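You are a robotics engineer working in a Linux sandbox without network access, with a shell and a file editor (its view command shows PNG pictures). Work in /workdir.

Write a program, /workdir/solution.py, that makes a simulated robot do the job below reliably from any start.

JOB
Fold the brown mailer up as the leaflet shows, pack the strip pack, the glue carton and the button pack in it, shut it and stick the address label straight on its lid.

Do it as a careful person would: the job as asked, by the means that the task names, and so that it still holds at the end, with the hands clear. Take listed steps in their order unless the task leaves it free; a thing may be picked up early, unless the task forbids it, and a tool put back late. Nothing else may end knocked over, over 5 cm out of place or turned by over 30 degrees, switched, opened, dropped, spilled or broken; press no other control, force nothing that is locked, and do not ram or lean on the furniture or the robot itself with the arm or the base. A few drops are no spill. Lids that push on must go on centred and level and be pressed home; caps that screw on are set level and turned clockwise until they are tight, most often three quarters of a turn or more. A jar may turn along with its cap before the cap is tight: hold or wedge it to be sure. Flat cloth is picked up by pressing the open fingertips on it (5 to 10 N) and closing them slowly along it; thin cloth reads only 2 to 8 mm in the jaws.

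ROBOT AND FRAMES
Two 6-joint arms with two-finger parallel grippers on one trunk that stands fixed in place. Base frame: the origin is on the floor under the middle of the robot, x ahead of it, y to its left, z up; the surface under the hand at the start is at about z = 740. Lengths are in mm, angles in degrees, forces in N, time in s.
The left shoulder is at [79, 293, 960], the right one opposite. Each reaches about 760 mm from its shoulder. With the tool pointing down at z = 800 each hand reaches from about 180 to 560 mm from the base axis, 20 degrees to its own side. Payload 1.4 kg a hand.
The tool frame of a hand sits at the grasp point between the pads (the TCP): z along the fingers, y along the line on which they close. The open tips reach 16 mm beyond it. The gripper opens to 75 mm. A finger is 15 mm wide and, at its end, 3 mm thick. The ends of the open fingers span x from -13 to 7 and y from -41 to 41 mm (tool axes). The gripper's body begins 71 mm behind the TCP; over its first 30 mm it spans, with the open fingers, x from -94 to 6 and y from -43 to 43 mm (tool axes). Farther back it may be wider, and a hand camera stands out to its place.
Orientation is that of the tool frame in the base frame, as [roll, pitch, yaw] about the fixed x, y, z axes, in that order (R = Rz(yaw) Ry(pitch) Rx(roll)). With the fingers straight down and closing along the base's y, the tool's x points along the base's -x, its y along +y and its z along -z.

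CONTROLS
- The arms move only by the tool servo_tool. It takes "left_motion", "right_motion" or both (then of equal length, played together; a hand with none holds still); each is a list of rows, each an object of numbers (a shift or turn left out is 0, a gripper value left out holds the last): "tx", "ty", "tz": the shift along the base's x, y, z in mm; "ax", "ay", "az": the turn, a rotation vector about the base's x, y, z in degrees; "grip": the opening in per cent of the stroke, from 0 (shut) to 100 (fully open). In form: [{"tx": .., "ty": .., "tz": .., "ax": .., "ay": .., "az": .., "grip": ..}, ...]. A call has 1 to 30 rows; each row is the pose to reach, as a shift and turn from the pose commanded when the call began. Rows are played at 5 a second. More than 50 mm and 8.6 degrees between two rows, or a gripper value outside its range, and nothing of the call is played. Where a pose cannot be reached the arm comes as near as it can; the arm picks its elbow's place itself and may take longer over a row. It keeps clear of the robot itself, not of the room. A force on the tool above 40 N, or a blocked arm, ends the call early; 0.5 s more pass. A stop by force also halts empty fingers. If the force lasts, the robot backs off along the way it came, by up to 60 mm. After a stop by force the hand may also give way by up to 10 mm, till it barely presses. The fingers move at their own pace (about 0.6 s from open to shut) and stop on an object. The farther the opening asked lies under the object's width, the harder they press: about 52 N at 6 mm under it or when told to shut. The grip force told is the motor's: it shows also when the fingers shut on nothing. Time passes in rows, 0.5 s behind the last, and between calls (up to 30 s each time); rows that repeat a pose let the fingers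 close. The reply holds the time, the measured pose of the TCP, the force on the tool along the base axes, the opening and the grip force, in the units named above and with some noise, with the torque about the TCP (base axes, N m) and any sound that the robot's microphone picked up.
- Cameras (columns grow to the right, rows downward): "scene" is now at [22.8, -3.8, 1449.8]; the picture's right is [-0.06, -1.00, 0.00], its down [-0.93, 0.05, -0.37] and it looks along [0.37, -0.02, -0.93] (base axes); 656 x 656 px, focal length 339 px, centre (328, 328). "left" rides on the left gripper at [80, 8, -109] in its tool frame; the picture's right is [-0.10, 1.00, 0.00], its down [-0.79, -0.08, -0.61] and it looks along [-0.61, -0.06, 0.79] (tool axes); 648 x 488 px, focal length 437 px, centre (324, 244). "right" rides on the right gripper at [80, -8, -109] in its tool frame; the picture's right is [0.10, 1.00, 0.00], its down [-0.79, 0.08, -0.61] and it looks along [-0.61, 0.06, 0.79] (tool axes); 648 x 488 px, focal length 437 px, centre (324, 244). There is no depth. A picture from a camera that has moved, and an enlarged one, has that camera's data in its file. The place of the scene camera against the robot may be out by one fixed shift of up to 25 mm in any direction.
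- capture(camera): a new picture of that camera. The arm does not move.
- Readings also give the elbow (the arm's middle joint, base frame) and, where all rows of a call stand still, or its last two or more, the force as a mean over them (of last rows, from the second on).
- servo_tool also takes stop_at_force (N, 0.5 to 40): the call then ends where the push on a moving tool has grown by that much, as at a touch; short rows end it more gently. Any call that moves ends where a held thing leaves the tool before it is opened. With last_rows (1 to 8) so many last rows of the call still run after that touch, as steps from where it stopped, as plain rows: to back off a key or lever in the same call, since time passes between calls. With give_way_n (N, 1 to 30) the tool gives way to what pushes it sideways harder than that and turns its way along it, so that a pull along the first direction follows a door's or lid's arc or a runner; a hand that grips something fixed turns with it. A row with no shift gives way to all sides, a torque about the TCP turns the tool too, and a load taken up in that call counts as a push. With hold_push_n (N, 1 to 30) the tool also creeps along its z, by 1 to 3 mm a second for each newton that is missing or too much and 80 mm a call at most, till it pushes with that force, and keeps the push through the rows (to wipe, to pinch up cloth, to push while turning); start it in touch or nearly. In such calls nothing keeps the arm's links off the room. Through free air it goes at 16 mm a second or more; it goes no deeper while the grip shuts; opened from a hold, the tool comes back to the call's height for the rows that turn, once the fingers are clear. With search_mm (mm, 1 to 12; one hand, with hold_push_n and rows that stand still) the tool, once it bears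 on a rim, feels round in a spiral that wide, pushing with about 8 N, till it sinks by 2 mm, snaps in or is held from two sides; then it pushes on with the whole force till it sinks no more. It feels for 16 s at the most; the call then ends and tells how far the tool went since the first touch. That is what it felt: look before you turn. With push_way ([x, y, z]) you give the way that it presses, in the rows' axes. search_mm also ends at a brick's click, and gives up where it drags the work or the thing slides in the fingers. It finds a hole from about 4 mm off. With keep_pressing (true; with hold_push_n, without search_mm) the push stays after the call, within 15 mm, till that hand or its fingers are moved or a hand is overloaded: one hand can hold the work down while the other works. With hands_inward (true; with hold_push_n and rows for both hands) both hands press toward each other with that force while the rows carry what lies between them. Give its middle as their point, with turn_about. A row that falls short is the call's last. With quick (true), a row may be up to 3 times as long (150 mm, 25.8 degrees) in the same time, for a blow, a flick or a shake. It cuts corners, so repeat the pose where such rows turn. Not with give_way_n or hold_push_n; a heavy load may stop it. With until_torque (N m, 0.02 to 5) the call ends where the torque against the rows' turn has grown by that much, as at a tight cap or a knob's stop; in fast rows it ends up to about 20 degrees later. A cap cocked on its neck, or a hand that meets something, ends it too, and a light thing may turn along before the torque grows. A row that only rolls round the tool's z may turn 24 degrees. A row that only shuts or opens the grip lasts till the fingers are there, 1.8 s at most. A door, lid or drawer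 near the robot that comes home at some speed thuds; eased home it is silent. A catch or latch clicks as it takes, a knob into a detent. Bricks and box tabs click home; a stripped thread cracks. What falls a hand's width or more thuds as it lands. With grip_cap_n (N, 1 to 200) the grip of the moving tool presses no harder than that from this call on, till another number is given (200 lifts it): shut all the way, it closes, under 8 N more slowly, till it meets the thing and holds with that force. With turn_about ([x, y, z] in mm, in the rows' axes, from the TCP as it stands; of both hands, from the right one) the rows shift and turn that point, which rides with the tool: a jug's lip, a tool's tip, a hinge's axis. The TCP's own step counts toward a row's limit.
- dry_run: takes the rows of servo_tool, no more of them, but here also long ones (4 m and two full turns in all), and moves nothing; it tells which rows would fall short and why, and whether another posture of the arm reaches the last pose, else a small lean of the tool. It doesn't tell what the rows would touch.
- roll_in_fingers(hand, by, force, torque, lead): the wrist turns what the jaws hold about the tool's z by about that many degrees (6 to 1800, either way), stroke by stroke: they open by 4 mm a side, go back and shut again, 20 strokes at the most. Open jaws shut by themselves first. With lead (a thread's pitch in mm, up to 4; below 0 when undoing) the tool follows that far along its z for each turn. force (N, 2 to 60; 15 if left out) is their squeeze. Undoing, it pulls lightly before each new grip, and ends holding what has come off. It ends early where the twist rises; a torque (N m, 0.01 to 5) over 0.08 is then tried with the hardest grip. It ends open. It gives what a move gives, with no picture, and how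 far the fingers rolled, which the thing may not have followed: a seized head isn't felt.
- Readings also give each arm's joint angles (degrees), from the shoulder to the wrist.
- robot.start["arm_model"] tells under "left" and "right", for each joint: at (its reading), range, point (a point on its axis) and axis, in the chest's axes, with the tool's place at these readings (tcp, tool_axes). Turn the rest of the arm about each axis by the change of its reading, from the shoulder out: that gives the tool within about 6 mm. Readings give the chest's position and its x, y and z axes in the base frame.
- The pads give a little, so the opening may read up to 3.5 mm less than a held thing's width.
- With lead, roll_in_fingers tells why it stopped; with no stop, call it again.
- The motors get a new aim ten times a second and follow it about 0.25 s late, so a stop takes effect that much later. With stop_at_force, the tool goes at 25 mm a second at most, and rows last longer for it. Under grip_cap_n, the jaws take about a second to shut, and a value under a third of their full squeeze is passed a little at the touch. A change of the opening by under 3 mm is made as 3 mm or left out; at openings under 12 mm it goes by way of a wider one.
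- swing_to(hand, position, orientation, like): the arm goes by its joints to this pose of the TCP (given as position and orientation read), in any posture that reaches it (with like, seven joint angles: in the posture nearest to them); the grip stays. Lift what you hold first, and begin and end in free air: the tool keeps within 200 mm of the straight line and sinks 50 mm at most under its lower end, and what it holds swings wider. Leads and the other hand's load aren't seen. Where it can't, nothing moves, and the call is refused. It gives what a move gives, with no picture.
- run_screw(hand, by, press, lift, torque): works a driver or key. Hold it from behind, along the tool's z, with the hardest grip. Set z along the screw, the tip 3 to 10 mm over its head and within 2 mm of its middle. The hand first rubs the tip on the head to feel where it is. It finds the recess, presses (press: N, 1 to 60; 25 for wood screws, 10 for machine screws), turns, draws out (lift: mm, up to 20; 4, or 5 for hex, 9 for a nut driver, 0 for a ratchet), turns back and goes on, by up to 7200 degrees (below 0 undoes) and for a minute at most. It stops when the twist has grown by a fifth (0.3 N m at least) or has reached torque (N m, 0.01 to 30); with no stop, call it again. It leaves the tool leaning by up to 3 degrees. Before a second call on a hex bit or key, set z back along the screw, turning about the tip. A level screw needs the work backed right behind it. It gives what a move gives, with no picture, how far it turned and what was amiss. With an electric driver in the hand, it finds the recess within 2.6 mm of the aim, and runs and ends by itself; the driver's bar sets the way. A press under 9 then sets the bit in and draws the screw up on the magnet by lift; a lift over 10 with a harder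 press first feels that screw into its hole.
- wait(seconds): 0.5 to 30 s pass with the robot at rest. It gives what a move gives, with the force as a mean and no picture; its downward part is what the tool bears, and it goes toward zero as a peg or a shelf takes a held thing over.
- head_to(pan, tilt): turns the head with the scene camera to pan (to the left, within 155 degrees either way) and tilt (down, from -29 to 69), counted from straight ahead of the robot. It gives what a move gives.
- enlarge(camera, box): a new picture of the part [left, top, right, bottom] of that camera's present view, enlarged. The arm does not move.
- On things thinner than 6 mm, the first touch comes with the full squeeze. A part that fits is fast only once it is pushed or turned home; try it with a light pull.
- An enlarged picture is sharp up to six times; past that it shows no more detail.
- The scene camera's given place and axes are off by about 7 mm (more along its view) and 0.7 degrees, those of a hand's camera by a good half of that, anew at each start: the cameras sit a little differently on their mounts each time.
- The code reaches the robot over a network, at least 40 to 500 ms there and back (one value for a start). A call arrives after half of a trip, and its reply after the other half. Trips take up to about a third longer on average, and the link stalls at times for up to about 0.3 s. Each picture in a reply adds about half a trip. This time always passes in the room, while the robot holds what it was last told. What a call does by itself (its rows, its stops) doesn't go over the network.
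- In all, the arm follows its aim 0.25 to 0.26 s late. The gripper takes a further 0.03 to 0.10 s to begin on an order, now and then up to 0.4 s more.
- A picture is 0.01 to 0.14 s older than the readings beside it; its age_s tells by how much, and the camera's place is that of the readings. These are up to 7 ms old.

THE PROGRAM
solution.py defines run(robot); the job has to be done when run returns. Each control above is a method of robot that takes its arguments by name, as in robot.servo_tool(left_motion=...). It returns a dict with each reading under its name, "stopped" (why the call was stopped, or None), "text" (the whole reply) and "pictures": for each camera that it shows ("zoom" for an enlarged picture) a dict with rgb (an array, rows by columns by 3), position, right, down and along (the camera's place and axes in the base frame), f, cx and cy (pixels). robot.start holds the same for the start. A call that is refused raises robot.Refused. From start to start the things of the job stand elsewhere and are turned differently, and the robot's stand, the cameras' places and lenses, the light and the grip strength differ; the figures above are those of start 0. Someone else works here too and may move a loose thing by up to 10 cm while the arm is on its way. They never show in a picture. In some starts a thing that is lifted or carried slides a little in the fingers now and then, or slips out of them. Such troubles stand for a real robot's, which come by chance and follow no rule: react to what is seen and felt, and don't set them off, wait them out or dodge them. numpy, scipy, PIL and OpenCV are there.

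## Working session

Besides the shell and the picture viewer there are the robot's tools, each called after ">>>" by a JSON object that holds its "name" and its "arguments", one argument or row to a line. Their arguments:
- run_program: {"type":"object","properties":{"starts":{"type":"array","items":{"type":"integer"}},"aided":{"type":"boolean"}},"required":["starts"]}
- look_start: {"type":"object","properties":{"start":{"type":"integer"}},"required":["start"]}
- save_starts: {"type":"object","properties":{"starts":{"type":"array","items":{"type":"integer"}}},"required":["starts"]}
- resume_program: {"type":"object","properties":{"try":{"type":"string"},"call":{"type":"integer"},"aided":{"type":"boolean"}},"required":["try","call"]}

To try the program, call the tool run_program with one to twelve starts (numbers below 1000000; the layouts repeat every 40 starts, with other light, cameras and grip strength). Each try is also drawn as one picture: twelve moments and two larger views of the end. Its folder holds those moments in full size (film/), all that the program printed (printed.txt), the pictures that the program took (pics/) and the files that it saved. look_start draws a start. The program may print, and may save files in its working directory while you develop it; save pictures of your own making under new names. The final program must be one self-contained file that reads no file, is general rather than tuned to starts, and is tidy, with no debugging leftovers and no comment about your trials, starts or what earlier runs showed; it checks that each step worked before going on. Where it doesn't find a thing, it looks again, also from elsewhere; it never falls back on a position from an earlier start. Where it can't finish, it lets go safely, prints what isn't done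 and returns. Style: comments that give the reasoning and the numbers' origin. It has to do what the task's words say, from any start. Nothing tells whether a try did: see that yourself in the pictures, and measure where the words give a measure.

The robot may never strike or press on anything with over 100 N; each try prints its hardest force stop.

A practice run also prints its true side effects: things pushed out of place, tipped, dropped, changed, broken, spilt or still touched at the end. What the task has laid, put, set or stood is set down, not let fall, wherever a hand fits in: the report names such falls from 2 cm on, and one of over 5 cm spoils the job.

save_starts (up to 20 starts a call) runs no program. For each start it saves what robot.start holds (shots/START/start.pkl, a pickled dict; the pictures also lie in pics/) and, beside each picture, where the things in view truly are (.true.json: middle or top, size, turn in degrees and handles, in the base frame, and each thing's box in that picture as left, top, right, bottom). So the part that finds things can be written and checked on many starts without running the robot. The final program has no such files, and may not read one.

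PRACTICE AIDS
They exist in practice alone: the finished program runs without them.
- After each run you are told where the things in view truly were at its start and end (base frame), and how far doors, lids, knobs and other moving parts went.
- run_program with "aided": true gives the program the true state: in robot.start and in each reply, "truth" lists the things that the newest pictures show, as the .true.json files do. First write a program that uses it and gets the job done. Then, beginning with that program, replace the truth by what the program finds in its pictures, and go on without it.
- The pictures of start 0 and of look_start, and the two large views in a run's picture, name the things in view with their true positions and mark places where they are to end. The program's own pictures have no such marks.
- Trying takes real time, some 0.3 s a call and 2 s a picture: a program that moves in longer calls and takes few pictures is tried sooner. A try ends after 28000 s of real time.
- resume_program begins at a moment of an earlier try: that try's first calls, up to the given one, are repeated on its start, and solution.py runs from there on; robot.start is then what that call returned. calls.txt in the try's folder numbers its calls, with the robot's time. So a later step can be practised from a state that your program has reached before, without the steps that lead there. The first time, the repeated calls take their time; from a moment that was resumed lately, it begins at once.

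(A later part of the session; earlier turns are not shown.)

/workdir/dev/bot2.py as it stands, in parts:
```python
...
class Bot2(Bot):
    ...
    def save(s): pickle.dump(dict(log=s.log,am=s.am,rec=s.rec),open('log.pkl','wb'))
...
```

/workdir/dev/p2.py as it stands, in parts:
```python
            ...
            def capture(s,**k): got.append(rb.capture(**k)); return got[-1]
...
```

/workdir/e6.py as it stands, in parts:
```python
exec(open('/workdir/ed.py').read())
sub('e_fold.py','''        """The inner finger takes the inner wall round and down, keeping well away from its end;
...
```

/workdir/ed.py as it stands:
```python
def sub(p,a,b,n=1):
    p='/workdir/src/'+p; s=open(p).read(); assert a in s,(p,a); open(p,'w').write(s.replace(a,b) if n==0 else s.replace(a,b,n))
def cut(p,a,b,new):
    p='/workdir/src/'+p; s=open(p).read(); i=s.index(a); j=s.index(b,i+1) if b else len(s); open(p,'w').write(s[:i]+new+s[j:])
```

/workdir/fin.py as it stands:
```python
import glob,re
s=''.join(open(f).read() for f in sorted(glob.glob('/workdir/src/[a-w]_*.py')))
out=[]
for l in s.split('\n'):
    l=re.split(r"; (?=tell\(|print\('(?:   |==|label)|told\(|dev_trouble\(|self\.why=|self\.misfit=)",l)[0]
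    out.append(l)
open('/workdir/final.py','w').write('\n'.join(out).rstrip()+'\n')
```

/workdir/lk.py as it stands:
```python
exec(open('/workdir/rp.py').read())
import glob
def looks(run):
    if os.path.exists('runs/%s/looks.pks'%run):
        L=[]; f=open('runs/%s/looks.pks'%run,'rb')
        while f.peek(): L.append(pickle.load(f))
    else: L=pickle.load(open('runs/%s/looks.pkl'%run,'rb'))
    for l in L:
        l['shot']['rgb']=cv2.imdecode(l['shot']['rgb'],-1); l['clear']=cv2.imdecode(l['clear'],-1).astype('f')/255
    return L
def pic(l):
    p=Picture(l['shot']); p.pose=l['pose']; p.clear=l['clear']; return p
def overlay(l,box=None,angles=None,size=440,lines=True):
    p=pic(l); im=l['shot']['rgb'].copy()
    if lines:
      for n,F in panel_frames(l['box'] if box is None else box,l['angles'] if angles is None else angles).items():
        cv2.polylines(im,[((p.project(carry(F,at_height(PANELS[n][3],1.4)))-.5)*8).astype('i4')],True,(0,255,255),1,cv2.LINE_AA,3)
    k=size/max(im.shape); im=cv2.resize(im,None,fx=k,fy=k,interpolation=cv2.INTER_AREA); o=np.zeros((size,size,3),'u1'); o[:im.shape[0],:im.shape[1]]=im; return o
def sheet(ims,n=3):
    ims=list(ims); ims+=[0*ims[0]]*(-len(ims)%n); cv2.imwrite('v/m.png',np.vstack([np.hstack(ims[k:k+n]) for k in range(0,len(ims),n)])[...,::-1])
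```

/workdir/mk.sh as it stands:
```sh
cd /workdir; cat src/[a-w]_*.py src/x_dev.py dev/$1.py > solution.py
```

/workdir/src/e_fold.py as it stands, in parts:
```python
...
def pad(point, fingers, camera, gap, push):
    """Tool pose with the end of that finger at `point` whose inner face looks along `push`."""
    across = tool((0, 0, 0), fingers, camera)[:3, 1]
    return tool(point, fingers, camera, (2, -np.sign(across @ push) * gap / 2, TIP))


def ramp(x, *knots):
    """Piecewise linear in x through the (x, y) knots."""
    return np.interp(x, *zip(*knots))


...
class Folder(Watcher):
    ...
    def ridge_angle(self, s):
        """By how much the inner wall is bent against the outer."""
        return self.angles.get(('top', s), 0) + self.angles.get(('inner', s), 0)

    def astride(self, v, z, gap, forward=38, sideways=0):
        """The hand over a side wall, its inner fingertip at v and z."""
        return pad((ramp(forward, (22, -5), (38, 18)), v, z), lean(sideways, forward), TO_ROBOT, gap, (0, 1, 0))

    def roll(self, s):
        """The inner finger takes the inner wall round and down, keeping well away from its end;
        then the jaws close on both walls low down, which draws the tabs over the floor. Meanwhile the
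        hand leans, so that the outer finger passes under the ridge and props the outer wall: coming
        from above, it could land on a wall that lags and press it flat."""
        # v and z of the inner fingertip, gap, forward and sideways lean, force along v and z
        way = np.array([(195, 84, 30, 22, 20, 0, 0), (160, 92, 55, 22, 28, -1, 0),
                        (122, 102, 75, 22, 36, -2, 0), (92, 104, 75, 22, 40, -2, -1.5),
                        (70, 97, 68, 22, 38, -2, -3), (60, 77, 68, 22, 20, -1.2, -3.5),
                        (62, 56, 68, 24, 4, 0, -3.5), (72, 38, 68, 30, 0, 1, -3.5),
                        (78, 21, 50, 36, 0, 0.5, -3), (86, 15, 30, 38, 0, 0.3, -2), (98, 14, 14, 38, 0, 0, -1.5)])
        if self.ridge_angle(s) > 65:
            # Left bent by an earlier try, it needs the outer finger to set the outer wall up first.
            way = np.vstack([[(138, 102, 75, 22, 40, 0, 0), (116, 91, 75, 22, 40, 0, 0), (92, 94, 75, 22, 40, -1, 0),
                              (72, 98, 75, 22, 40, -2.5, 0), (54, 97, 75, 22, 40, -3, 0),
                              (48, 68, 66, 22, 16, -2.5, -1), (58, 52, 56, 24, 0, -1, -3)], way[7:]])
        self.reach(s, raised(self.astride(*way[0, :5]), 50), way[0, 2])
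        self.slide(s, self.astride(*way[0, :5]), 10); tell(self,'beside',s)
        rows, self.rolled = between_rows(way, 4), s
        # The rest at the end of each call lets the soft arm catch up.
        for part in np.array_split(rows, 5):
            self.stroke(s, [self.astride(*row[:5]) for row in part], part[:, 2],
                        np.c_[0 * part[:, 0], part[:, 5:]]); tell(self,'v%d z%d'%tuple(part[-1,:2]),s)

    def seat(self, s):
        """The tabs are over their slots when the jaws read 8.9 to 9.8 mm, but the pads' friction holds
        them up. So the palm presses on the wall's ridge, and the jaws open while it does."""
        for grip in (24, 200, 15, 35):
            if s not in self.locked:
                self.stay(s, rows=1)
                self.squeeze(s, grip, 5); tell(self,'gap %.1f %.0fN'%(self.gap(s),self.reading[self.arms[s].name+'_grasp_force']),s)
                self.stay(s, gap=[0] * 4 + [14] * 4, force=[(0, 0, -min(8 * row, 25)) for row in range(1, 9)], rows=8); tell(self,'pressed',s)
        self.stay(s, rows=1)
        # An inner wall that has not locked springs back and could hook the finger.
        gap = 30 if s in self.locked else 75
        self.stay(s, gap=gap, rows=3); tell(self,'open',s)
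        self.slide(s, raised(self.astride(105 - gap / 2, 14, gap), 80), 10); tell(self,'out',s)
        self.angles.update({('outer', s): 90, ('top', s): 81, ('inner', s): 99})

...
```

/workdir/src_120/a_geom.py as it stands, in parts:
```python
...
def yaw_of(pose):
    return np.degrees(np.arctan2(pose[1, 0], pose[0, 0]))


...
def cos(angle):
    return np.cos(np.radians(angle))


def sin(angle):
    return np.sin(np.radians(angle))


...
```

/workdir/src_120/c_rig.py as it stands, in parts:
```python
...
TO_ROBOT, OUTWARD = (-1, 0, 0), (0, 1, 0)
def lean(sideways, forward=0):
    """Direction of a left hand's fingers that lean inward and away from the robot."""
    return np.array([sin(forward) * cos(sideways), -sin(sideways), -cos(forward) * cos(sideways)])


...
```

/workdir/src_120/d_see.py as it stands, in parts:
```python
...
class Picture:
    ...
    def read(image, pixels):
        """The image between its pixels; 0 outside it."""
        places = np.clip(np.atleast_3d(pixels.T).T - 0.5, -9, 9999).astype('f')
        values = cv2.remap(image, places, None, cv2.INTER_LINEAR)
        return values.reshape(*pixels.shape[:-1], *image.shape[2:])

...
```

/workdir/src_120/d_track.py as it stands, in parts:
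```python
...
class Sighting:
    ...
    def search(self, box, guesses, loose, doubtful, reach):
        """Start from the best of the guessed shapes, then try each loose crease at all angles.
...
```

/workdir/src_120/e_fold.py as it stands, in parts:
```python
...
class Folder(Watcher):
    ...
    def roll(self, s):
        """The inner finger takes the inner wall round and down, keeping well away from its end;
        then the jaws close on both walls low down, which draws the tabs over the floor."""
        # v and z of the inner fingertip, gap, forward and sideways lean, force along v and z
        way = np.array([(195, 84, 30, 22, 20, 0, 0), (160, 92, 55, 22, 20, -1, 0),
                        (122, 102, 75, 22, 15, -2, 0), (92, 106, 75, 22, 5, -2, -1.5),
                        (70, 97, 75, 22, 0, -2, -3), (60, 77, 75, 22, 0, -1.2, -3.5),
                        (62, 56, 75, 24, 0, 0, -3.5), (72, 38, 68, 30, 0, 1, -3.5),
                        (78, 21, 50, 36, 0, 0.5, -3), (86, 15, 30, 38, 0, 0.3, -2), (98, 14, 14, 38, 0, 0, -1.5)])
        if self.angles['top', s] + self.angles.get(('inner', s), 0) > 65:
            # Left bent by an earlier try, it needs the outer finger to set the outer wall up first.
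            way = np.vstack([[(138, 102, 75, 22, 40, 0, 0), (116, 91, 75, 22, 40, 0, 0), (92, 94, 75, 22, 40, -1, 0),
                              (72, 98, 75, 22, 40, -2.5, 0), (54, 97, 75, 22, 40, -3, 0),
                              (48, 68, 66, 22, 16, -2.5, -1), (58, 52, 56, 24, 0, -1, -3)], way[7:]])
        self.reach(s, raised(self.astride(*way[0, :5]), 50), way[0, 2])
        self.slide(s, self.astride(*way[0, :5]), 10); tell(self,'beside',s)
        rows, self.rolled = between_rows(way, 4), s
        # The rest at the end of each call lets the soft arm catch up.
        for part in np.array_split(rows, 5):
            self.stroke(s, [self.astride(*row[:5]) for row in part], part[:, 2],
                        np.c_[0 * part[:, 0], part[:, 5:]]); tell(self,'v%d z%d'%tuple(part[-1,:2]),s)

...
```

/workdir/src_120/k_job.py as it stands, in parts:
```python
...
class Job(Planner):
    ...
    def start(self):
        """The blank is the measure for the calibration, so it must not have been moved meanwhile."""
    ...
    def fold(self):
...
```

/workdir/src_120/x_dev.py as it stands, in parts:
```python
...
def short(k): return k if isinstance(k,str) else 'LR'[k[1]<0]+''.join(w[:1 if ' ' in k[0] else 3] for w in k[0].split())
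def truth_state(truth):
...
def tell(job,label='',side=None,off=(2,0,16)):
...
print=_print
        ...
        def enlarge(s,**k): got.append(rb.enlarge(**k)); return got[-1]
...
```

```bash
cd /workdir; head -c 700 plan.py; echo; sed -n 45,52p plan.py | cut -c1-250; grep -n "def why" -A6 plan.py | cut -c1-250; head -5 t46.py | cut -c1-200; grep -n "class Fake" -A6 *.py | head -12 | cut -c1-250
```

```text
exec(open('/workdir/dry.py').read())
import time
def A(**k):
    a={}
    for n,v in k.items():
        if n in('front','back','lid','tuck'): a[n]=v
        elif n=='ears': a.update({(w+' ear',s):v for w in('front','back') for s in(1,-1)})
        elif n=='rolled':
            for s in v: a.update({('outer',s):90,('top',s):81,('inner',s):99})
        elif n=='wings':
            for s in v: a[('wing',s)]=100
    return a
UP=dict(front=86,back=86,ears=85); BOX=dict(front=88,back=88,ears=90,rolled=(1,-1))
def chain(j,s,u=-34):
    j.hold(-s,-25,40,lean(15,16),TO_ROBOT,20); j.lift_chain(s,u); j.angles['top',s]=25; j.angles['inner',s]=0; j.raise_side(s); j.roll(s)
def chain2(j,s,u=-30):
    j.ta
25:def why(J,notes,place):
26-    m={}
27-    for n in notes:
28-        for k,v in J.margins(n,place[None]).items(): m[k]=min(m.get(k,999),v[0])
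29-    return {k:int(v) for k,v in m.items() if v<20}
30-def table(J,notes,xs=range(300,461,20),ys=range(200,-201,-50),ps=range(-30,31,10)):
31-    P=np.array([flat(x,y,p) for x in xs[::-1] for p in ps for y in ys]); t=time.time(); S=J.spare(notes,P).reshape(len(xs),len(ps),len(ys))
exec(open('/workdir/lk.py').read())
import json
J=at('109_start77',1500); ims=[]
for n in (683,696):
    j=json.load(open(f'runs/109_start77/pics/{n}_zoom.json')); rgb=cv2.imread(f'runs/109_start77/pics/{n}_zoom.png')[...,::-1].copy()
dry.py:4:class Fake:
dry.py-5-    fake=1
dry.py-6-    def __init__(s): s.start=pickle.load(open('shots/36/start.pkl','rb'))
dry.py-7-    def servo_tool(s,**k): return dict(s.start,truth=[],stopped=None,text='')
dry.py-8-    def wait(s,**k): return s.start
dry.py-9-    swing_to=servo_tool
dry.py-10-    Refused=KeyError
```

```bash
cd /workdir; head -3 dry.py | cut -c1-300; cat ed.py; grep -n "short" dry.py plan.py | head -5 | cut -c1-200; ls src; git status 2>/dev/null | head -2; diff -r src src_120 | grep -c '^[<>]'
```

```text
import os,sys; os.chdir('/workdir')
exec(open('solution.py').read())
keep=lambda job:None
def sub(p,a,b,n=1):
    p='/workdir/src/'+p; s=open(p).read(); assert a in s,(p,a); open(p,'w').write(s.replace(a,b) if n==0 else s.replace(a,b,n))
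def cut(p,a,b,new):
    p='/workdir/src/'+p; s=open(p).read(); i=s.index(a); j=s.index(b,i+1) if b else len(s); open(p,'w').write(s[:i]+new+s[j:])
dry.py:25:        w={short(k):'%d@%d'%(v.min(),v.argmin()) for k,v in r.items() if v.min()<{'ARM':30,'PLATE':25,'arm':12,'plate':15,'table':-3}.get(k,limit if k in SHOW else 0) and k not in HIDE}
dry.py:48:    return {short(k):int(v[0]) for k,v in job.room(side,[A.aim],A.gap,a).items() if v[0]<limit and k not in('table','floor')}
dry.py:49:TNI={short(k):k for k in PANELS}
a_geom.py
b_arm.py
c_rig.py
d_see.py
d_track.py
e_fold.py
f_pack.py
h_plan.py
k_job.py
x_dev.py
47
```

```bash
cd /workdir; cat > dev/s1.py <<'E'
WALL=420
def trial(robot):
    job=Job(robot); job.start(); job.fold(); print('FOLDED',job.locked)
E
sh mk.sh s1; timeout 120 python3 t50.py
```

```text
Traceback (most recent call last):
  File "/workdir/t50.py", line 29, in <module>
    ang={**J0.angles,'tilt':0,('outer',1):90,('top',1):81,('inner',1):99,'back':88,'front':75}; seen={**ang,('outer',1):34,('top',1):16,('inner',1):18}
           ^^
NameError: name 'J0' is not defined
```

```bash
cd /workdir; for d in runs/1[01]*/tell.txt; do n=$(grep -c '^== .*Rolling' $d); [ $n -gt 0 ] && echo $d $n; done | tail -5; f=$(grep -l '^== .*Rolling' runs/1[01]*/tell.txt | tail -1); r=$(basename $(dirname $f)); sed -i "s/^run=.*/run='$r'/" t50.py; grep -h -E ' v[0-9]+ z[0-9]+ ' $(grep -l '^== .*Rolling' runs/1[01]*/tell.txt | tail -4) | cut -c1-110 | head -32;  timeout 120 python3 t50.py
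```

```text
runs/109_start73/tell.txt 2
runs/109_start74/tell.txt 2
runs/109_start75/tell.txt 2
runs/109_start77/tell.txt 2
runs/109_start93/tell.txt 2
1020 v122 z102 [-0.8 -6.   1.2] F15 Ltop=25 Lout=78 Lfe=89 Lbe=88
1022 v70 z97 [-2.2 -1.2 -3.8] F14 Ltop=50 Linn=20 Lout=90 Lbe=90
1025 v62 z56 [-5.8  1.6 -3.2] F14 Ltop=80 Linn=43
1027 v78 z21 [-18.1   4.8 -11.3] F14 Linn=75 Ltop=90 back=85
1031 v98 z14 [-10.8  -0.8   0.4] F14 Linn=107 Ltop=70
1176 v122 z102 [ 1.6 10.5  6.4] F20 Rtop=46 Rout=74 Rfe=89
1179 v70 z97 [-0.2  9.9 -3.7] F20 Rtop=69 Rinn=5 Rout=90 Rbe=90
1181 v62 z56 [-2.8  0.8  3.7] F22 Rtop=99 Rinn=15
1183 v78 z21 [-12.5  -1.8  -8.4] F21 Rinn=62
1186 v98 z14 [-6.5  0.9  5.3] F20 Rinn=107 Rtop=70
890 v122 z102 [-4.3 -6.1 -3.1] F23 Ltop=25 Lout=80 Lfe=89 Lbe=88
893 v70 z97 [-6.   6.3 -6.1] F23 Ltop=57 Linn=10 Lout=90 Lbe=90
895 v62 z56 [-6.7  3.4 -3.9] F23 Ltop=88 Linn=36
897 v78 z21 [-17.5   2.9 -11.7] F23 Linn=69 Ltop=94
900 v98 z14 [-14.5  -1.4  -2. ] F24 Linn=102 Ltop=71
1059 v122 z102 [ 3.2 10.3  4.1] F16 Rtop=40 Rout=76
1061 v70 z97 [ 1.4  3.6 -4.9] F15 Rtop=66 Rinn=6 Rout=90 Rfe=90 Rbe=90
1063 v62 z56 [-1.7 -2.9 -2.7] F15 Rtop=100 Rinn=21
1065 v78 z21 [ -8.6  -2.1 -10.1] F14 Rinn=62
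1068 v98 z14 [-5.2  2.2  2.6] F14 Rinn=100 Rtop=72
1075 v122 z102 [-3.3 -6.5 -2.5] F18 Ltop=22 Lout=81 Lfe=89 Lbe=88
1077 v70 z97 [-4.1 10.1 -4.6] F16 Ltop=54 Linn=10 Lout=90 Lbe=90
1079 v62 z56 [-5.8  5.7 -2.5] F16 Ltop=90 Linn=36
1082 v78 z21 [-15.9   2.5  -9.7] F17 Linn=68 Ltop=95
1084 v98 z14 [-13.5  -5.   -2. ] F17 Linn=88 Ltop=80
1218 v122 z102 [-0.1  8.3  4.5] F25 Rtop=38 Rout=77
1220 v70 z97 [-1.5  4.2 -4.9] F24 Rtop=70 Rinn=7 Rout=90 Rfe=90 Rbe=90
1222 v62 z56 [-5.3 -2.6 -3.5] F25 Rtop=99 Rinn=26
1225 v78 z21 [-17.7  -3.1  -8.2] F24 Rinn=64
1230 v98 z14 [-8.4 -0.4  5.2] F24 box[366.7 150.4  12.6   0. ] Rinn=99 Rtop=80
907 v122 z102 [ 0.6 -7.   1.1] F20 Ltop=26 Lout=79 Lfe=89 Lbe=88
909 v70 z97 [-1.5  5.1 -5.9] F21 Ltop=55 Linn=14 Lout=90 Lbe=90
Traceback (most recent call last):
  File "/workdir/t50.py", line 14, in <module>
    R=Rehearsal(J,w); r2=Rehearsal(J,lambda r:(r.angles.update({('outer',s):36,('top',s):35,'front':88,'back':88}),r.hold_front(-s,(55,42)),r.roll(s)))
  File "<string>", line 2088, in __init__
  File "<string>", line 2075, in <lambda>
  File "<string>", line 1586, in fold_side
  File "<string>", line 1522, in roll
NameError: name 'tell' is not defined
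```

```bash
cd /workdir; sed -n '325,348p' runs/120_start1025/calls.txt | awk '{if(p)printf "%s(%.1f) ",$1,$2-p; p=$2}'; echo; sed -n '341,364p' runs/120_start1030/calls.txt | awk '{if(p)printf "%s(%.1f) ",$1,$2-p; p=$2}'; echo;  sed -n '368,390p' runs/120_start1023/calls.txt | awk '{if(p)printf "%s(%.1f) ",$1,$2-p; p=$2}'; echo; sed -n '311,336p' runs/120_start1026/calls.txt | awk '{if(p)printf "%s(%.1f) ",$1,$2-p; p=$2}'; echo; grep -B9 -m1 -E ' v122 z102 ' runs/109_start77/tell.txt | cut -c1-130; grep -h -B3 -E ' beside .*' runs/10[89]*/tell.txt | grep -E ' back \[' | grep -oE 'back=[0-9]+' | sort | uniq -c | tr '\n' ' '; sed -i "s/^old={}; /old={'tell':tell}; /" t50.py; timeout 120 python3 t50.py
```

```text
326(7.9) 327(1.5) 328(1.4) 329(1.5) 330(1.2) 331(2.2) 332(1.4) 333(4.0) 334(1.7) 335(2.3) 336(2.3) 337(2.3) 338(2.3) 339(2.2) 340(1.0) 341(1.8) 342(2.3) 343(1.1) 344(0.9) 345(0.8) 346(2.0) 347(2.4) 348(1.3) 
342(6.8) 343(1.7) 344(1.7) 345(1.8) 346(1.8) 347(2.4) 348(1.8) 349(4.2) 350(2.0) 351(2.6) 352(2.7) 353(2.5) 354(2.9) 355(1.3) 356(2.6) 357(1.8) 358(1.6) 359(2.2) 360(1.2) 361(2.0) 362(3.0) 363(1.5) 364(2.1) 
369(7.3) 370(1.5) 371(1.6) 372(1.5) 373(1.6) 374(2.2) 375(1.6) 376(3.8) 377(1.8) 378(2.5) 379(2.4) 380(2.4) 381(2.4) 382(2.4) 383(1.1) 384(1.8) 385(1.5) 386(1.0) 387(1.7) 388(7.6) 389(1.3) 390(2.1) 
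312(6.7) 313(1.8) 314(1.8) 315(1.8) 316(1.8) 317(2.4) 318(1.7) 319(4.5) 320(1.9) 321(2.8) 322(2.5) 323(2.6) 324(2.9) 325(2.7) 326(1.4) 327(1.5) 328(1.8) 329(1.1) 330(2.2) 331(2.8) 332(1.6) 333(1.7) 334(2.8) 335(5.7) 336(5.2) 
1050 off [ 1.5 -1.  -0.9] F18
   1050 [436.  96.   6.] front=89 Lout=49 Ltop=20 Linn=-0  
1057 before [-3.5  1.5  2.3] F18
1060 load 0.4 [-4.3 -0.6 -8.6] F18
1061 load 0.0 [-3.6 -2.3 -5.7] F17 Lwin=2 Lbe=88
1063 load 0.1 [ 1.4 -2.2 -4.4] F17 Lwin=8
1065 back [-0.5  1.1  1.7] F17 Lwin=2 Lbe=84 back=86
1066 out [ 1.  -0.6  1.1] F17
1072 beside [-3.7  3.4 -1.2] F17
1075 v122 z102 [-3.3 -6.5 -2.5] F18 Ltop=22 Lout=81 Lfe=89 Lbe=88
     15 back=86      10 back=87 old [  0.  -0. -11.  -2.   5.] [31. 31. 22. 30. 28.] [43. 42.  4.  3.  3.  1.  3.  7.  9.]
new [  0.  -0. -11.  -2.   5.] [33. 32. 24. 31. 28.] [43. 42. 12. -1. -6. -6. -1.  2.  4.  8.  9.]
lift [ 8. 25. -6.  5. 12.] {'refusal': 8}
old [ 11.  11.  14.  14. -20.] [16. 15. 18. 18. 14.] [44. 42.  5.  4.  4.  2.  3.  8.  9.]
new [ 11.  11.  13.  14. -20.] [15. 14. 16. 17. 13.] [44. 42. 13.  0. -5. -5. -1.  3.  4.  8. 10.]
lift [12. 11. 13. 14. 10.] {'wrist': 12}
1023 0.006295247088448221 {'front': 65, 'back': 80, 'lid': 3, 'tuck': -4, 'Lfe': 86, 'Lbe': 89, 'Lwin': -8, 'Lout': 14, 'Ltop': 38, 'Linn': 63, 'Rfe': 89, 'Rbe': 85}
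1025 0.0 {'front': 65, 'back': 78, 'Lfe': 86, 'Lbe': 80, 'Lout': 13, 'Ltop': 46, 'Linn': 19, 'Rfe': 89, 'Rbe': 85}
1030 0.038268506900878296 {'front': 68, 'back': 81, 'tuck': -3, 'Lfe': 87, 'Lbe': 88, 'Lout': 34, 'Ltop': 34, 'Linn': 19, 'Rfe': 86, 'Rbe': 88, 'Rwin': -3}
```

```bash
cd /workdir; cat > e7.py <<'E'
exec(open('/workdir/ed.py').read())
sub('e_fold.py','''        """The hand over a side wall, its inner fingertip at v and z."""
        return pad((ramp(forward, (22, -5), (38, 18)), v, z), lean(sideways, forward), TO_ROBOT, gap, (0, 1, 0))''',
'''        """The hand over a side wall, its inner fingertip at v and z, its body just clear of the lid."""
        u = ramp(forward, (22, -5), (38, 18)) - sideways / 5
        return pad((u, v, z), lean(sideways, forward), TO_ROBOT, gap, (0, 1, 0))''')
E
python3 e7.py; cat > dev/s1.py <<'E'
WALL=420
def trial(robot):
    if robot.start['t']>100:
        r=robot.capture(camera='scene'); M,ang,d=truth_state(r.get('truth')); print({short(k):round(a) for k,a in ang.items()},r['left_position'],r['left_finger_gap'],M[:2,3],yaw_of(M))
        robot.enlarge(camera='scene',box=[200,230,400,430]); robot.capture(camera='left'); robot.capture(camera='right'); return
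    job=Job(robot); job.start(); job.fold(); print('FOLDED',job.locked)
E
sh mk.sh s1; timeout 120 python3 t50.py | grep -E '^(old|new)'
```

```text
old [  0.  -0. -11.  -2.   5.] [31. 31. 22. 30. 28.] [45. 43.  8.  6.  4.  1.  3.  7.  9.]
new [  0.  -0. -11.  -2.   5.] [34. 33. 24. 32. 28.] [45. 43. 16.  6.  1.  2.  3.  4.  4.  8.  9.]
old [ 11.  11.  14.  14. -20.] [16. 15. 18. 18. 14.] [45. 43.  9.  7.  5.  2.  3.  8.  9.]
new [ 11.  11.  14.  14. -20.] [17. 16. 19. 19. 16.] [45. 43. 17.  8.  3.  3.  4.  5.  5.  8. 10.]
```

>>> {"name": "resume_program", "arguments": {
  "try": "120_start1025",
  "call": 336,
  "aided": true
}}

```text
start 1025: the program ran to its end; ended at 826 s after 1 calls; force stops 2, the hardest at 40 N; side effects: none; picture: runs/121_start1025/film.png
truly, at the start (base frame, mm): brown mailer middle [358.0, -11.0, 741.0], turned -70.0 degrees; strip pack middle [495.0, 413.0, 757.0], turned 20.0 degrees; brown mailer inside top [362.0, -9.0, 743.0], turned -70.0 degrees; glue carton middle [521.0, 343.0, 757.0], turned 20.0 degrees; button pack middle [547.0, 273.0, 757.0], turned 20.0 degrees; address label middle [423.0, -471.0, 815.0], turned -75.0 degrees; brown mailer front wall middle [262.0, -46.0, 741.0], turned to 0.0 degrees (shut 90.0, open 0.0); brown mailer right front ear middle [309.0, -173.0, 741.0], turned to -0.0 degrees (shut 90.0, open 0.0); brown mailer right outer wall middle [408.0, -147.0, 741.0], turned to 0.0 degrees (shut 90.0, open 0.0); brown mailer left front ear middle [216.0, 81.0, 741.0], turned to -0.0 degrees (shut 90.0, open 0.0); brown mailer right wall top middle [422.0, -184.0, 741.0], turned to 0.0 degrees (shut 90.0, open 0.0); brown mailer left outer wall middle [308.0,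 125.0, 741.0], turned to 0.0 degrees (shut 90.0, open 0.0); brown mailer right inner wall middle [436.0, -221.0, 741.0], turned to 0.0 degrees (shut 90.0, open 0.0); brown mailer back wall middle [455.0, 25.0, 741.0], turned to -0.0 degrees (shut 90.0, open 0.0); brown mailer right back ear middle [500.0, -102.0, 741.0], turned to 0.0 degrees (shut 90.0, open 0.0); brown mailer left wall top middle [294.0, 163.0, 741.0], turned to 0.0 degrees (shut 90.0, open 0.0)
truly, at the end (base frame, mm): brown mailer middle [380.0, -17.0, 741.0], turned -90.0 degrees; strip pack middle [495.0, 413.0, 757.0], turned 20.0 degrees; brown mailer inside top [384.0, -17.0, 743.0], turned -90.0 degrees; glue carton middle [521.0, 343.0, 757.0], turned 20.0 degrees; button pack middle [547.0, 273.0, 757.0], turned 20.0 degrees; address label middle [420.0, -471.0, 815.0], turned -72.0 degrees; brown mailer right wall top middle [380.0, -202.0, 742.0], turned to 0.6 degrees (shut 90.0, open 0.0); brown mailer right inner wall middle [380.0, -241.0, 743.0], turned to -0.2 degrees (shut 90.0, open 0.0); brown mailer right outer wall middle [380.0, -162.0, 742.0], turned to 0.5 degrees (shut 90.0, open 0.0); brown mailer right front ear middle [281.0, -152.0, 756.0], turned to 0.0 degrees (shut 90.0, open 0.0); brown mailer right back ear middle [478.0, -152.0, 756.0], turned to 0.0 degrees (shut 90.0, open 0.0); brown mailer lid middle [571.0, -17.0, 800.0], turned to -0.6 degrees (shut 90.0, open 0.0); brown mailer back wall middle [479.0, -17.0, 757.0], turned to 25.2 degrees (shut 90.0, open 0.0); brown mailer right lid wing middle [571.0, -142.0, 801.0], turned to 3.6 degrees (shut 90.0, open 0.0); brown mailer front wall middle [280.0, -17.0, 756.0], turned to 23.6 degrees (shut 90.0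, open 0.0); brown mailer tuck flap middle [660.0, -17.0, 840.0], turned to -0.0 degrees (shut 90.0, open 0.0)
truly, parts that move: brown mailer front wall turns from 90 (shut) to 0 (open) degrees: 0 at the start, 0 to 58.6 on the way, 23.6 at the end; brown mailer right front ear turns from 90 (shut) to 0 (open) degrees: -0 at the start, -0.9 to 0.1 on the way, 0 at the end; brown mailer right outer wall turns from 90 (shut) to 0 (open) degrees: 0 at the start, -0.1 to 2.4 on the way, 0.5 at the end; brown mailer left front ear turns from 90 (shut) to 0 (open) degrees: -0 at the start, -0 to 0.2 on the way, 0.1 at the end; brown mailer right wall top turns from 90 (shut) to 0 (open) degrees: 0 at the start, 0 to 0.6 on the way, 0.6 at the end; brown mailer left outer wall turns from 90 (shut) to 0 (open) degrees: 0 at the start, 0 to 2.3 on the way, 0 at the end; brown mailer right inner wall turns from 90 (shut) to 0 (open) degrees: 0 at the start, -0.2 to 0 on the way, -0.2 at the end; brown mailer back wall turns from 90 (shut) to 0 (open) degrees: -0 at the start, -0 to 80.9 on the way, 25.2 at the end
FAILED KeyError('left_position') [2607]
cpu 1 mem 103
```

```bash
cd /workdir; cat > t51.py <<'E'
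import glob,re,numpy as np
out={'L':[],'R':[]}
for f in glob.glob('runs/10[5-9]*/tell.txt')+glob.glob('runs/11*/tell.txt'):
    a={}; prev=None
    for l in open(f):
        if ' v122 z102' in l:
            s=re.search(r' ([LR])(top|out)=',l)
            if s:
                s=s.group(1); o,t,i=(np.radians(a.get(s+k,0)) for k in('out','top','inn'))
                out[s].append((round(108.3+73*np.cos(o)+7*np.cos(o+t)+72*np.cos(o+t+i)),round(73*np.sin(o)+7*np.sin(o+t)+72*np.sin(o+t+i))))
        if not l.startswith(' '): a.update({k:float(v) for k,v in re.findall(r' ([LR]\w+)=(-?\d+)',l)})
for s in out: print(s,sorted(out[s]))
E
python3 t51.py
```

```text
L [(182, 126), (182, 126), (182, 127), (182, 129), (183, 129), (184, 124), (184, 128), (184, 128), (185, 124), (185, 126), (185, 128), (186, 123), (186, 126), (187, 121), (187, 122), (187, 127), (187, 127), (188, 121), (188, 126), (189, 123), (189, 123), (190, 125), (192, 119)]
R [(181, 122), (182, 121), (183, 125), (185, 122), (185, 122), (185, 125), (186, 123), (186, 123), (186, 123), (186, 123), (186, 123), (188, 121), (188, 123), (188, 123), (188, 124), (189, 120), (189, 120), (189, 122), (189, 124), (190, 120), (190, 122), (190, 123), (199, 116)]
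```

```bash
cd /workdir; cat > e8.py <<'E'
exec(open('/workdir/ed.py').read())
old=open('/workdir/src_120/e_fold.py').read()
cut('e_fold.py','    def astride(self,','    def seat(self',old[old.index('    def astride(self,'):old.index('    def seat(self')])
sub('e_fold.py',"if self.angles['top', s] + self.angles.get(('inner', s), 0) > 65:","if self.ridge_angle(s) > 65:")
sub('e_fold.py','''        # v and z of the inner fingertip, gap, forward and sideways lean, force along v and z
        way = np.array([(195, 84,''','''        # v and z of the inner fingertip, gap, forward and sideways lean, force along v and z. The
        # raised wall springs back until its end is at v = 180 to 200: the finger comes down well outside.
        way = np.array([(218, 84,''')
E
python3 e8.py; python3 fin.py && cp final.py solution.py && cp final.py final_v3.py; python3 lint.py | tail -3; diff final_v2.py final_v3.py
```

```text
1502a1503,1530
>     def lift_side(self, s):
>         """A roll that has gone wrong may leave the outer wall flat, and the inner one standing up from
>         it. That one is pinched, and draws the outer wall up."""
>         first = self.angles['outer', s]
>         standing = first + self.ridge_angle(s)
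> 
>         def at(a):
>             steep = ramp(a, (first, standing), (50, 98))
>             ridge = carry(crease(('outer', LEFT), a), (-5, 184, 0))
>             return tool(ridge + 36 * np.array([0, cos(steep), sin(steep)]), lean(90 - steep, 22), TO_ROBOT)
> 
>         self.reach(s, backed(at(first), 62), 44)
>         self.slide(s, at(first), 10)
>         self.squeeze(s, 200)
>         self.expect(self.gap(s) > 1, 'the inner wall is not between the fingers')
>         arc = np.r_[span(first, 92, 5), [92] * 3]
>         self.push(s, [at(a) for a in arc], [(0, -sin(a), cos(a)) for a in arc], 2, 4.5)
>         self.stroke(s, [at(a) for a in span(86, 42, 6)])
>         self.stay(s, gap=44, rows=3)
>         self.slide(s, backed(at(42), 62), 14)
>         # From here the hand does not hide the wall from the scene camera.
>         self.slide(s, frame((0, 70, 0)) @ backed(at(42), 62), 14)
>         self.angles.update({('outer', s): 38, ('top', s): 50, ('inner', s): 0})
> 
>     def ridge_angle(self, s):
>         """By how much the inner wall is bent against the outer."""
>         return self.angles.get(('top', s), 0) + self.angles.get(('inner', s), 0)
> 
1510,1511c1538,1540
<         # v and z of the inner fingertip, gap, forward and sideways lean, force along v and z
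<         way = np.array([(195, 84, 30, 22, 20, 0, 0), (160, 92, 55, 22, 20, -1, 0),
---
>         # v and z of the inner fingertip, gap, forward and sideways lean, force along v and z. The
>         # raised wall springs back until its end is at v = 180 to 200: the finger comes down well outside.
>         way = np.array([(218, 84, 30, 22, 20, 0, 0), (160, 92, 55, 22, 20, -1, 0),
1516c1545
<         if self.angles['top', s] + self.angles.get(('inner', s), 0) > 65:
---
>         if self.ridge_angle(s) > 65:
1548c1577,1580
<             self.raise_side(s, how, forward)
---
>             if self.ridge_angle(s) > 45:
>                 self.lift_side(s)
>             else:
>                 self.raise_side(s, how, forward)
```

>>> {"name": "run_program", "arguments": {
  "starts": [1033,1034,1035]
}}

```text
start 1033: the program ran to its end; ended at 1752 s after 801 calls; force stops 0; side effects: none; picture: runs/122_start1033/film.png
truly, at the start (base frame, mm): brown mailer middle [343.0, 22.0, 741.0], turned -100.0 degrees; strip pack middle [408.0, 454.0, 757.0], turned 113.0 degrees; brown mailer inside top [347.0, 21.0, 743.0], turned -100.0 degrees; glue carton middle [477.0, 483.0, 757.0], turned 113.0 degrees; button pack middle [546.0, 513.0, 757.0], turned 113.0 degrees; address label middle [380.0, -321.0, 815.0], turned -70.0 degrees; brown mailer front wall middle [242.0, 40.0, 741.0], turned to 0.0 degrees (shut 90.0, open 0.0); brown mailer right front ear middle [220.0, -94.0, 741.0], turned to -0.0 degrees (shut 90.0, open 0.0); brown mailer right outer wall middle [318.0, -121.0, 741.0], turned to 0.0 degrees (shut 90.0, open 0.0); brown mailer right wall top middle [311.0, -160.0, 741.0], turned to 0.0 degrees (shut 90.0, open 0.0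); brown mailer left front ear middle [266.0, 173.0, 741.0], turned to -0.0 degrees (shut 90.0, open 0.0); brown mailer back wall middle [445.0, 4.0, 741.0], turned to -0.0 degrees (shut 90.0, open 0.0); brown mailer left outer wall middle [368.0, 165.0, 741.0], turned to 0.0 degrees (shut 90.0, open 0.0); brown mailer right back ear middle [420.0, -128.0, 741.0], turned to 0.0 degrees (shut 90.0, open 0.0); brown mailer right inner wall middle [305.0, -199.0, 741.0], turned to 0.0 degrees (shut 90.0, open 0.0); brown mailer left wall top middle [375.0, 204.0, 741.0], turned to 0.0 degrees (shut 90.0, open 0.0)
truly, at the end (base frame, mm): brown mailer middle [478.0, -2.0, 741.0], turned -75.0 degrees; button pack middle [466.0, -60.0, 751.0], turned 16.0 degrees; address label middle [487.0, -24.0, 814.0], turned -76.0 degrees; label feeder middle [411.0, -310.0, 777.0], turned -70.0 degrees; order picking board middle [478.0, 484.0, 744.0], turned 113.0 degrees; brown mailer left wall top middle [451.0, 99.0, 815.0], turned to 87.6 degrees (shut 90.0, open 0.0); brown mailer right front ear middle [469.0, -113.0, 777.0], turned to 89.6 degrees (shut 90.0, open 0.0); brown mailer left outer wall middle [450.0, 103.0, 778.0], turned to 89.6 degrees (shut 90.0, open 0.0); brown mailer left front ear middle [416.0, 90.0, 777.0], turned to 89.6 degrees (shut 90.0, open 0.0); brown mailer right wall top middle [504.0, -104.0, 815.0], turned to 89.4 degrees (shut 90.0, open 0.0); brown mailer left inner wall middle [452.0, 96.0, 779.0], turned to 91.9 degrees (shut 90.0, open 0.0); brown mailer left lid wing middle [455.0, 87.0, 785.0], turned to 99.3 degrees (shut 90.0, open 0.0); brown mailer right outer wall middle [505.0, -107.0, 778.0], turned to 89.6 degrees (shut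 90.0, open 0.0); brown mailer right inner wall middle [503.0, -101.0, 779.0], turned to 90.0 degrees (shut 90.0, open 0.0); brown mailer right lid wing middle [502.0, -90.0, 785.0], turned to 102.4 degrees (shut 90.0, open 0.0); brown mailer front wall middle [413.0, -19.0, 778.0], turned to 89.4 degrees (shut 90.0, open 0.0)
truly, parts that move: brown mailer front wall turns from 90 (shut) to 0 (open) degrees: 0 at the start, 0 to 123.8 on the way, 89.4 at the end; brown mailer right front ear turns from 90 (shut) to 0 (open) degrees: -0 at the start, -0.9 to 157.6 on the way, 89.6 at the end; brown mailer right outer wall turns from 90 (shut) to 0 (open) degrees: 0 at the start, -2.9 to 90.3 on the way, 89.6 at the end; brown mailer right wall top turns from 90 (shut) to 0 (open) degrees: 0 at the start, -0.5 to 99.5 on the way, 89.4 at the end; brown mailer left front ear turns from 90 (shut) to 0 (open) degrees: -0 at the start, -0 to 162 on the way, 89.6 at the end; brown mailer back wall turns from 90 (shut) to 0 (open) degrees: -0 at the start, -0 to 145.2 on the way, 90.6 at the end; brown mailer left outer wall turns from 90 (shut) to 0 (open) degrees: 0 at the start, 0 to 90.4 on the way, 89.6 at the end; brown mailer right back ear turns from 90 (shut) to 0 (open) degrees: 0 at the start, -21 to 156.9 on the way, 89.6 at the end
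The mailer is folded, packed, shut and labelled.

start 1034: the simulator could not run this start; take another

start 1035: the program ran to its end; ended at 377 s after 171 calls; force stops 0; side effects: none; picture: runs/122_start1035/film.png
truly, at the start (base frame, mm): brown mailer middle [391.0, 54.0, 741.0], turned -104.0 degrees; strip pack middle [389.0, 428.0, 757.0], turned 128.0 degrees; brown mailer inside top [395.0, 53.0, 743.0], turned -104.0 degrees; glue carton middle [448.0, 474.0, 757.0], turned 128.0 degrees; button pack middle [507.0, 520.0, 757.0], turned 128.0 degrees; address label middle [473.0, -317.0, 815.0], turned -85.0 degrees; label feeder middle [506.0, -314.0, 777.0], turned -85.0 degrees; brown mailer right inner wall middle [337.0, -164.0, 741.0], turned to 0.0 degrees (shut 90.0, open 0.0); brown mailer right wall top middle [346.0, -126.0, 741.0], turned to 0.0 degrees (shut 90.0, open 0.0); order picking board middle [448.0, 474.0, 744.0], turned 128.0 degrees; brown mailer right outer wall middle [356.0, -87.0, 741.0], turned to 0.0 degrees (shut 90.0, open 0.0); brown mailer right back ear middle [457.0, -102.0, 741.0], turned to 0.0 degrees (shut 90.0, open 0.0); brown mailer right front ear middle [260.0, -53.0, 741.0], turned to -0.0 degrees (shut 90.0, open 0.0); brown mailer right lid wing middle [560.0, -117.0, 741.0], turned to 0.0 degrees (shut 90.0, open 0.0)
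truly, at the end (base frame, mm): brown mailer middle [393.0, 45.0, 742.0], turned -91.0 degrees; strip pack middle [389.0, 428.0, 757.0], turned 128.0 degrees; brown mailer inside top [397.0, 45.0, 743.0], turned -91.0 degrees; glue carton middle [448.0, 474.0, 757.0], turned 128.0 degrees; button pack middle [507.0, 520.0, 757.0], turned 128.0 degrees; address label middle [473.0, -317.0, 815.0], turned -85.0 degrees; label feeder middle [506.0, -314.0, 777.0], turned -85.0 degrees; brown mailer left inner wall middle [398.0, 269.0, 742.0], turned to -0.1 degrees (shut 90.0, open 0.0); order picking board middle [448.0, 474.0, 744.0], turned 128.0 degrees; brown mailer left wall top middle [397.0, 230.0, 742.0], turned to 0.2 degrees (shut 90.0, open 0.0); brown mailer right inner wall middle [387.0, -179.0, 742.0], turned to -0.0 degrees (shut 90.0, open 0.0); brown mailer left front ear middle [294.0, 183.0, 742.0], turned to 0.0 degrees (shut 90.0, open 0.0); brown mailer left outer wall middle [396.0, 190.0, 742.0], turned to 0.0 degrees (shut 90.0, open 0.0); brown mailer right wall top middle [388.0, -140.0, 742.0], turned to 0.3 degrees (shut 90.0, open 0.0); brown mailer left back ear middle [497.0, 178.0, 742.0], turned to 0.1 degrees (shut 90.0, open 0.0); brown mailer right outer wall middle [389.0, -100.0, 742.0], turned to 0.0 degrees (shut 90.0, open 0.0)
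truly, parts that move: brown mailer right inner wall turns from 90 (shut) to 0 (open) degrees: 0 at the start, 0 to 0 on the way, -0 at the end; brown mailer right wall top turns from 90 (shut) to 0 (open) degrees: 0 at the start, 0 to 0.5 on the way, 0.3 at the end; brown mailer right outer wall turns from 90 (shut) to 0 (open) degrees: 0 at the start, 0 to 0 on the way, 0 at the end; brown mailer right back ear turns from 90 (shut) to 0 (open) degrees: 0 at the start, 0 to 0.1 on the way, 0.1 at the end; brown mailer right front ear turns from 90 (shut) to 0 (open) degrees: -0 at the start, -0 to 0.1 on the way, -0 at the end; brown mailer right lid wing turns from 90 (shut) to 0 (open) degrees: 0 at the start, 0 to 0.1 on the way, 0.1 at the end; brown mailer left inner wall turns from 90 (shut) to 0 (open) degrees: 0 at the start, -0.1 to 0 on the way, -0.1 at the end; brown mailer left front ear turns from 90 (shut) to 0 (open) degrees: -0 at the start, -0 to -0 on the way, 0 at the end
Stopped: Folding back did not work. Not done: folding the mailer up, packing it, shutting it, sticking the label on.
```

```bash
cd /workdir; cmp solution.py final_v3.py && echo same; grep -E 'enlarge' runs/122_start1035/calls.txt | tr '\n' ' '; cat > m123.py <<'E'
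from PIL import Image, ImageDraw
import glob
a=sorted(glob.glob('runs/122_start1035/pics/*_zoom.png'))[1:]+sorted(glob.glob('runs/122_start1033/pics/*_zoom.png'))[-1:]
W=330; im=Image.new('RGB',(W*4,W*((len(a)+3)//4)))
for k,f in enumerate(a):
    p=Image.open(f).convert('RGB'); p.thumbnail((W,W)); ImageDraw.Draw(p).text((3,3),f[14:18]+' '+f[-12:-9],fill='yellow'); im.paste(p,(k%4*W,k//4*W))
im.save('m123.png')
E
python3 m123.py
```

```text
same
7 8.7 s enlarge 70 132.1 s enlarge 96 195.1 s enlarge 111 233.8 s enlarge 123 265.1 s enlarge 139 301.3 s enlarge 154 337.6 s enlarge 169 374.7 s enlarge 
```

View /workdir/m123.png

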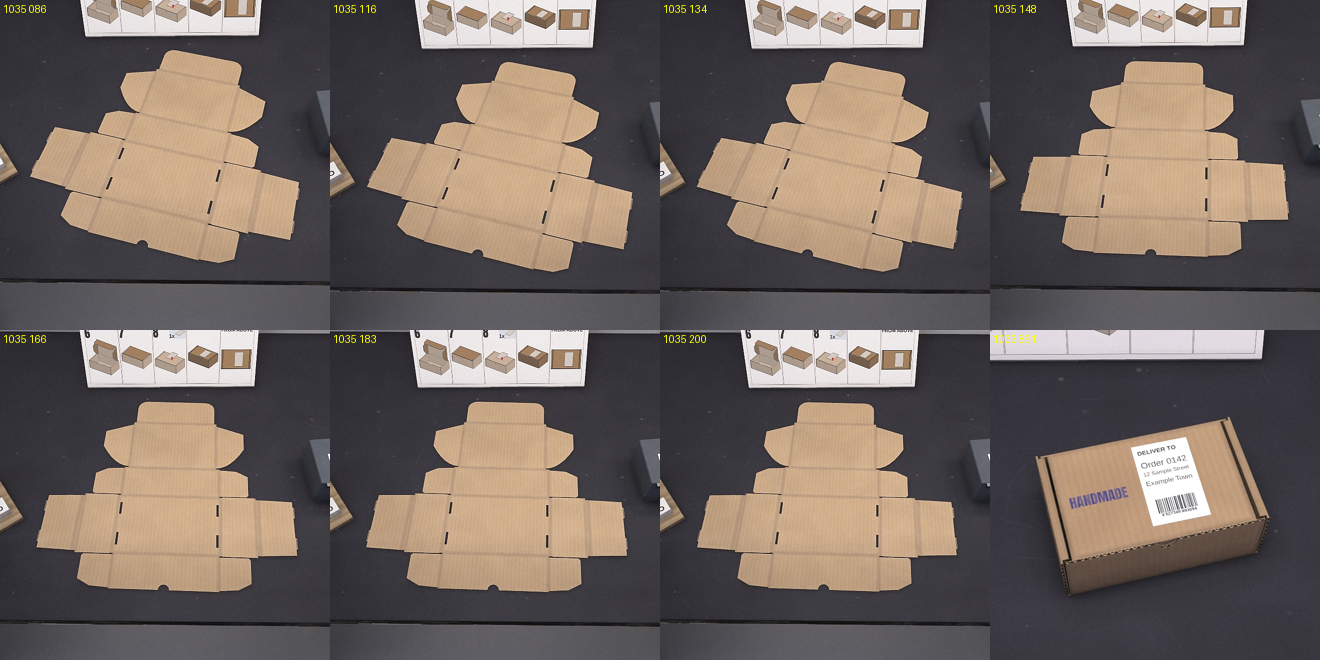

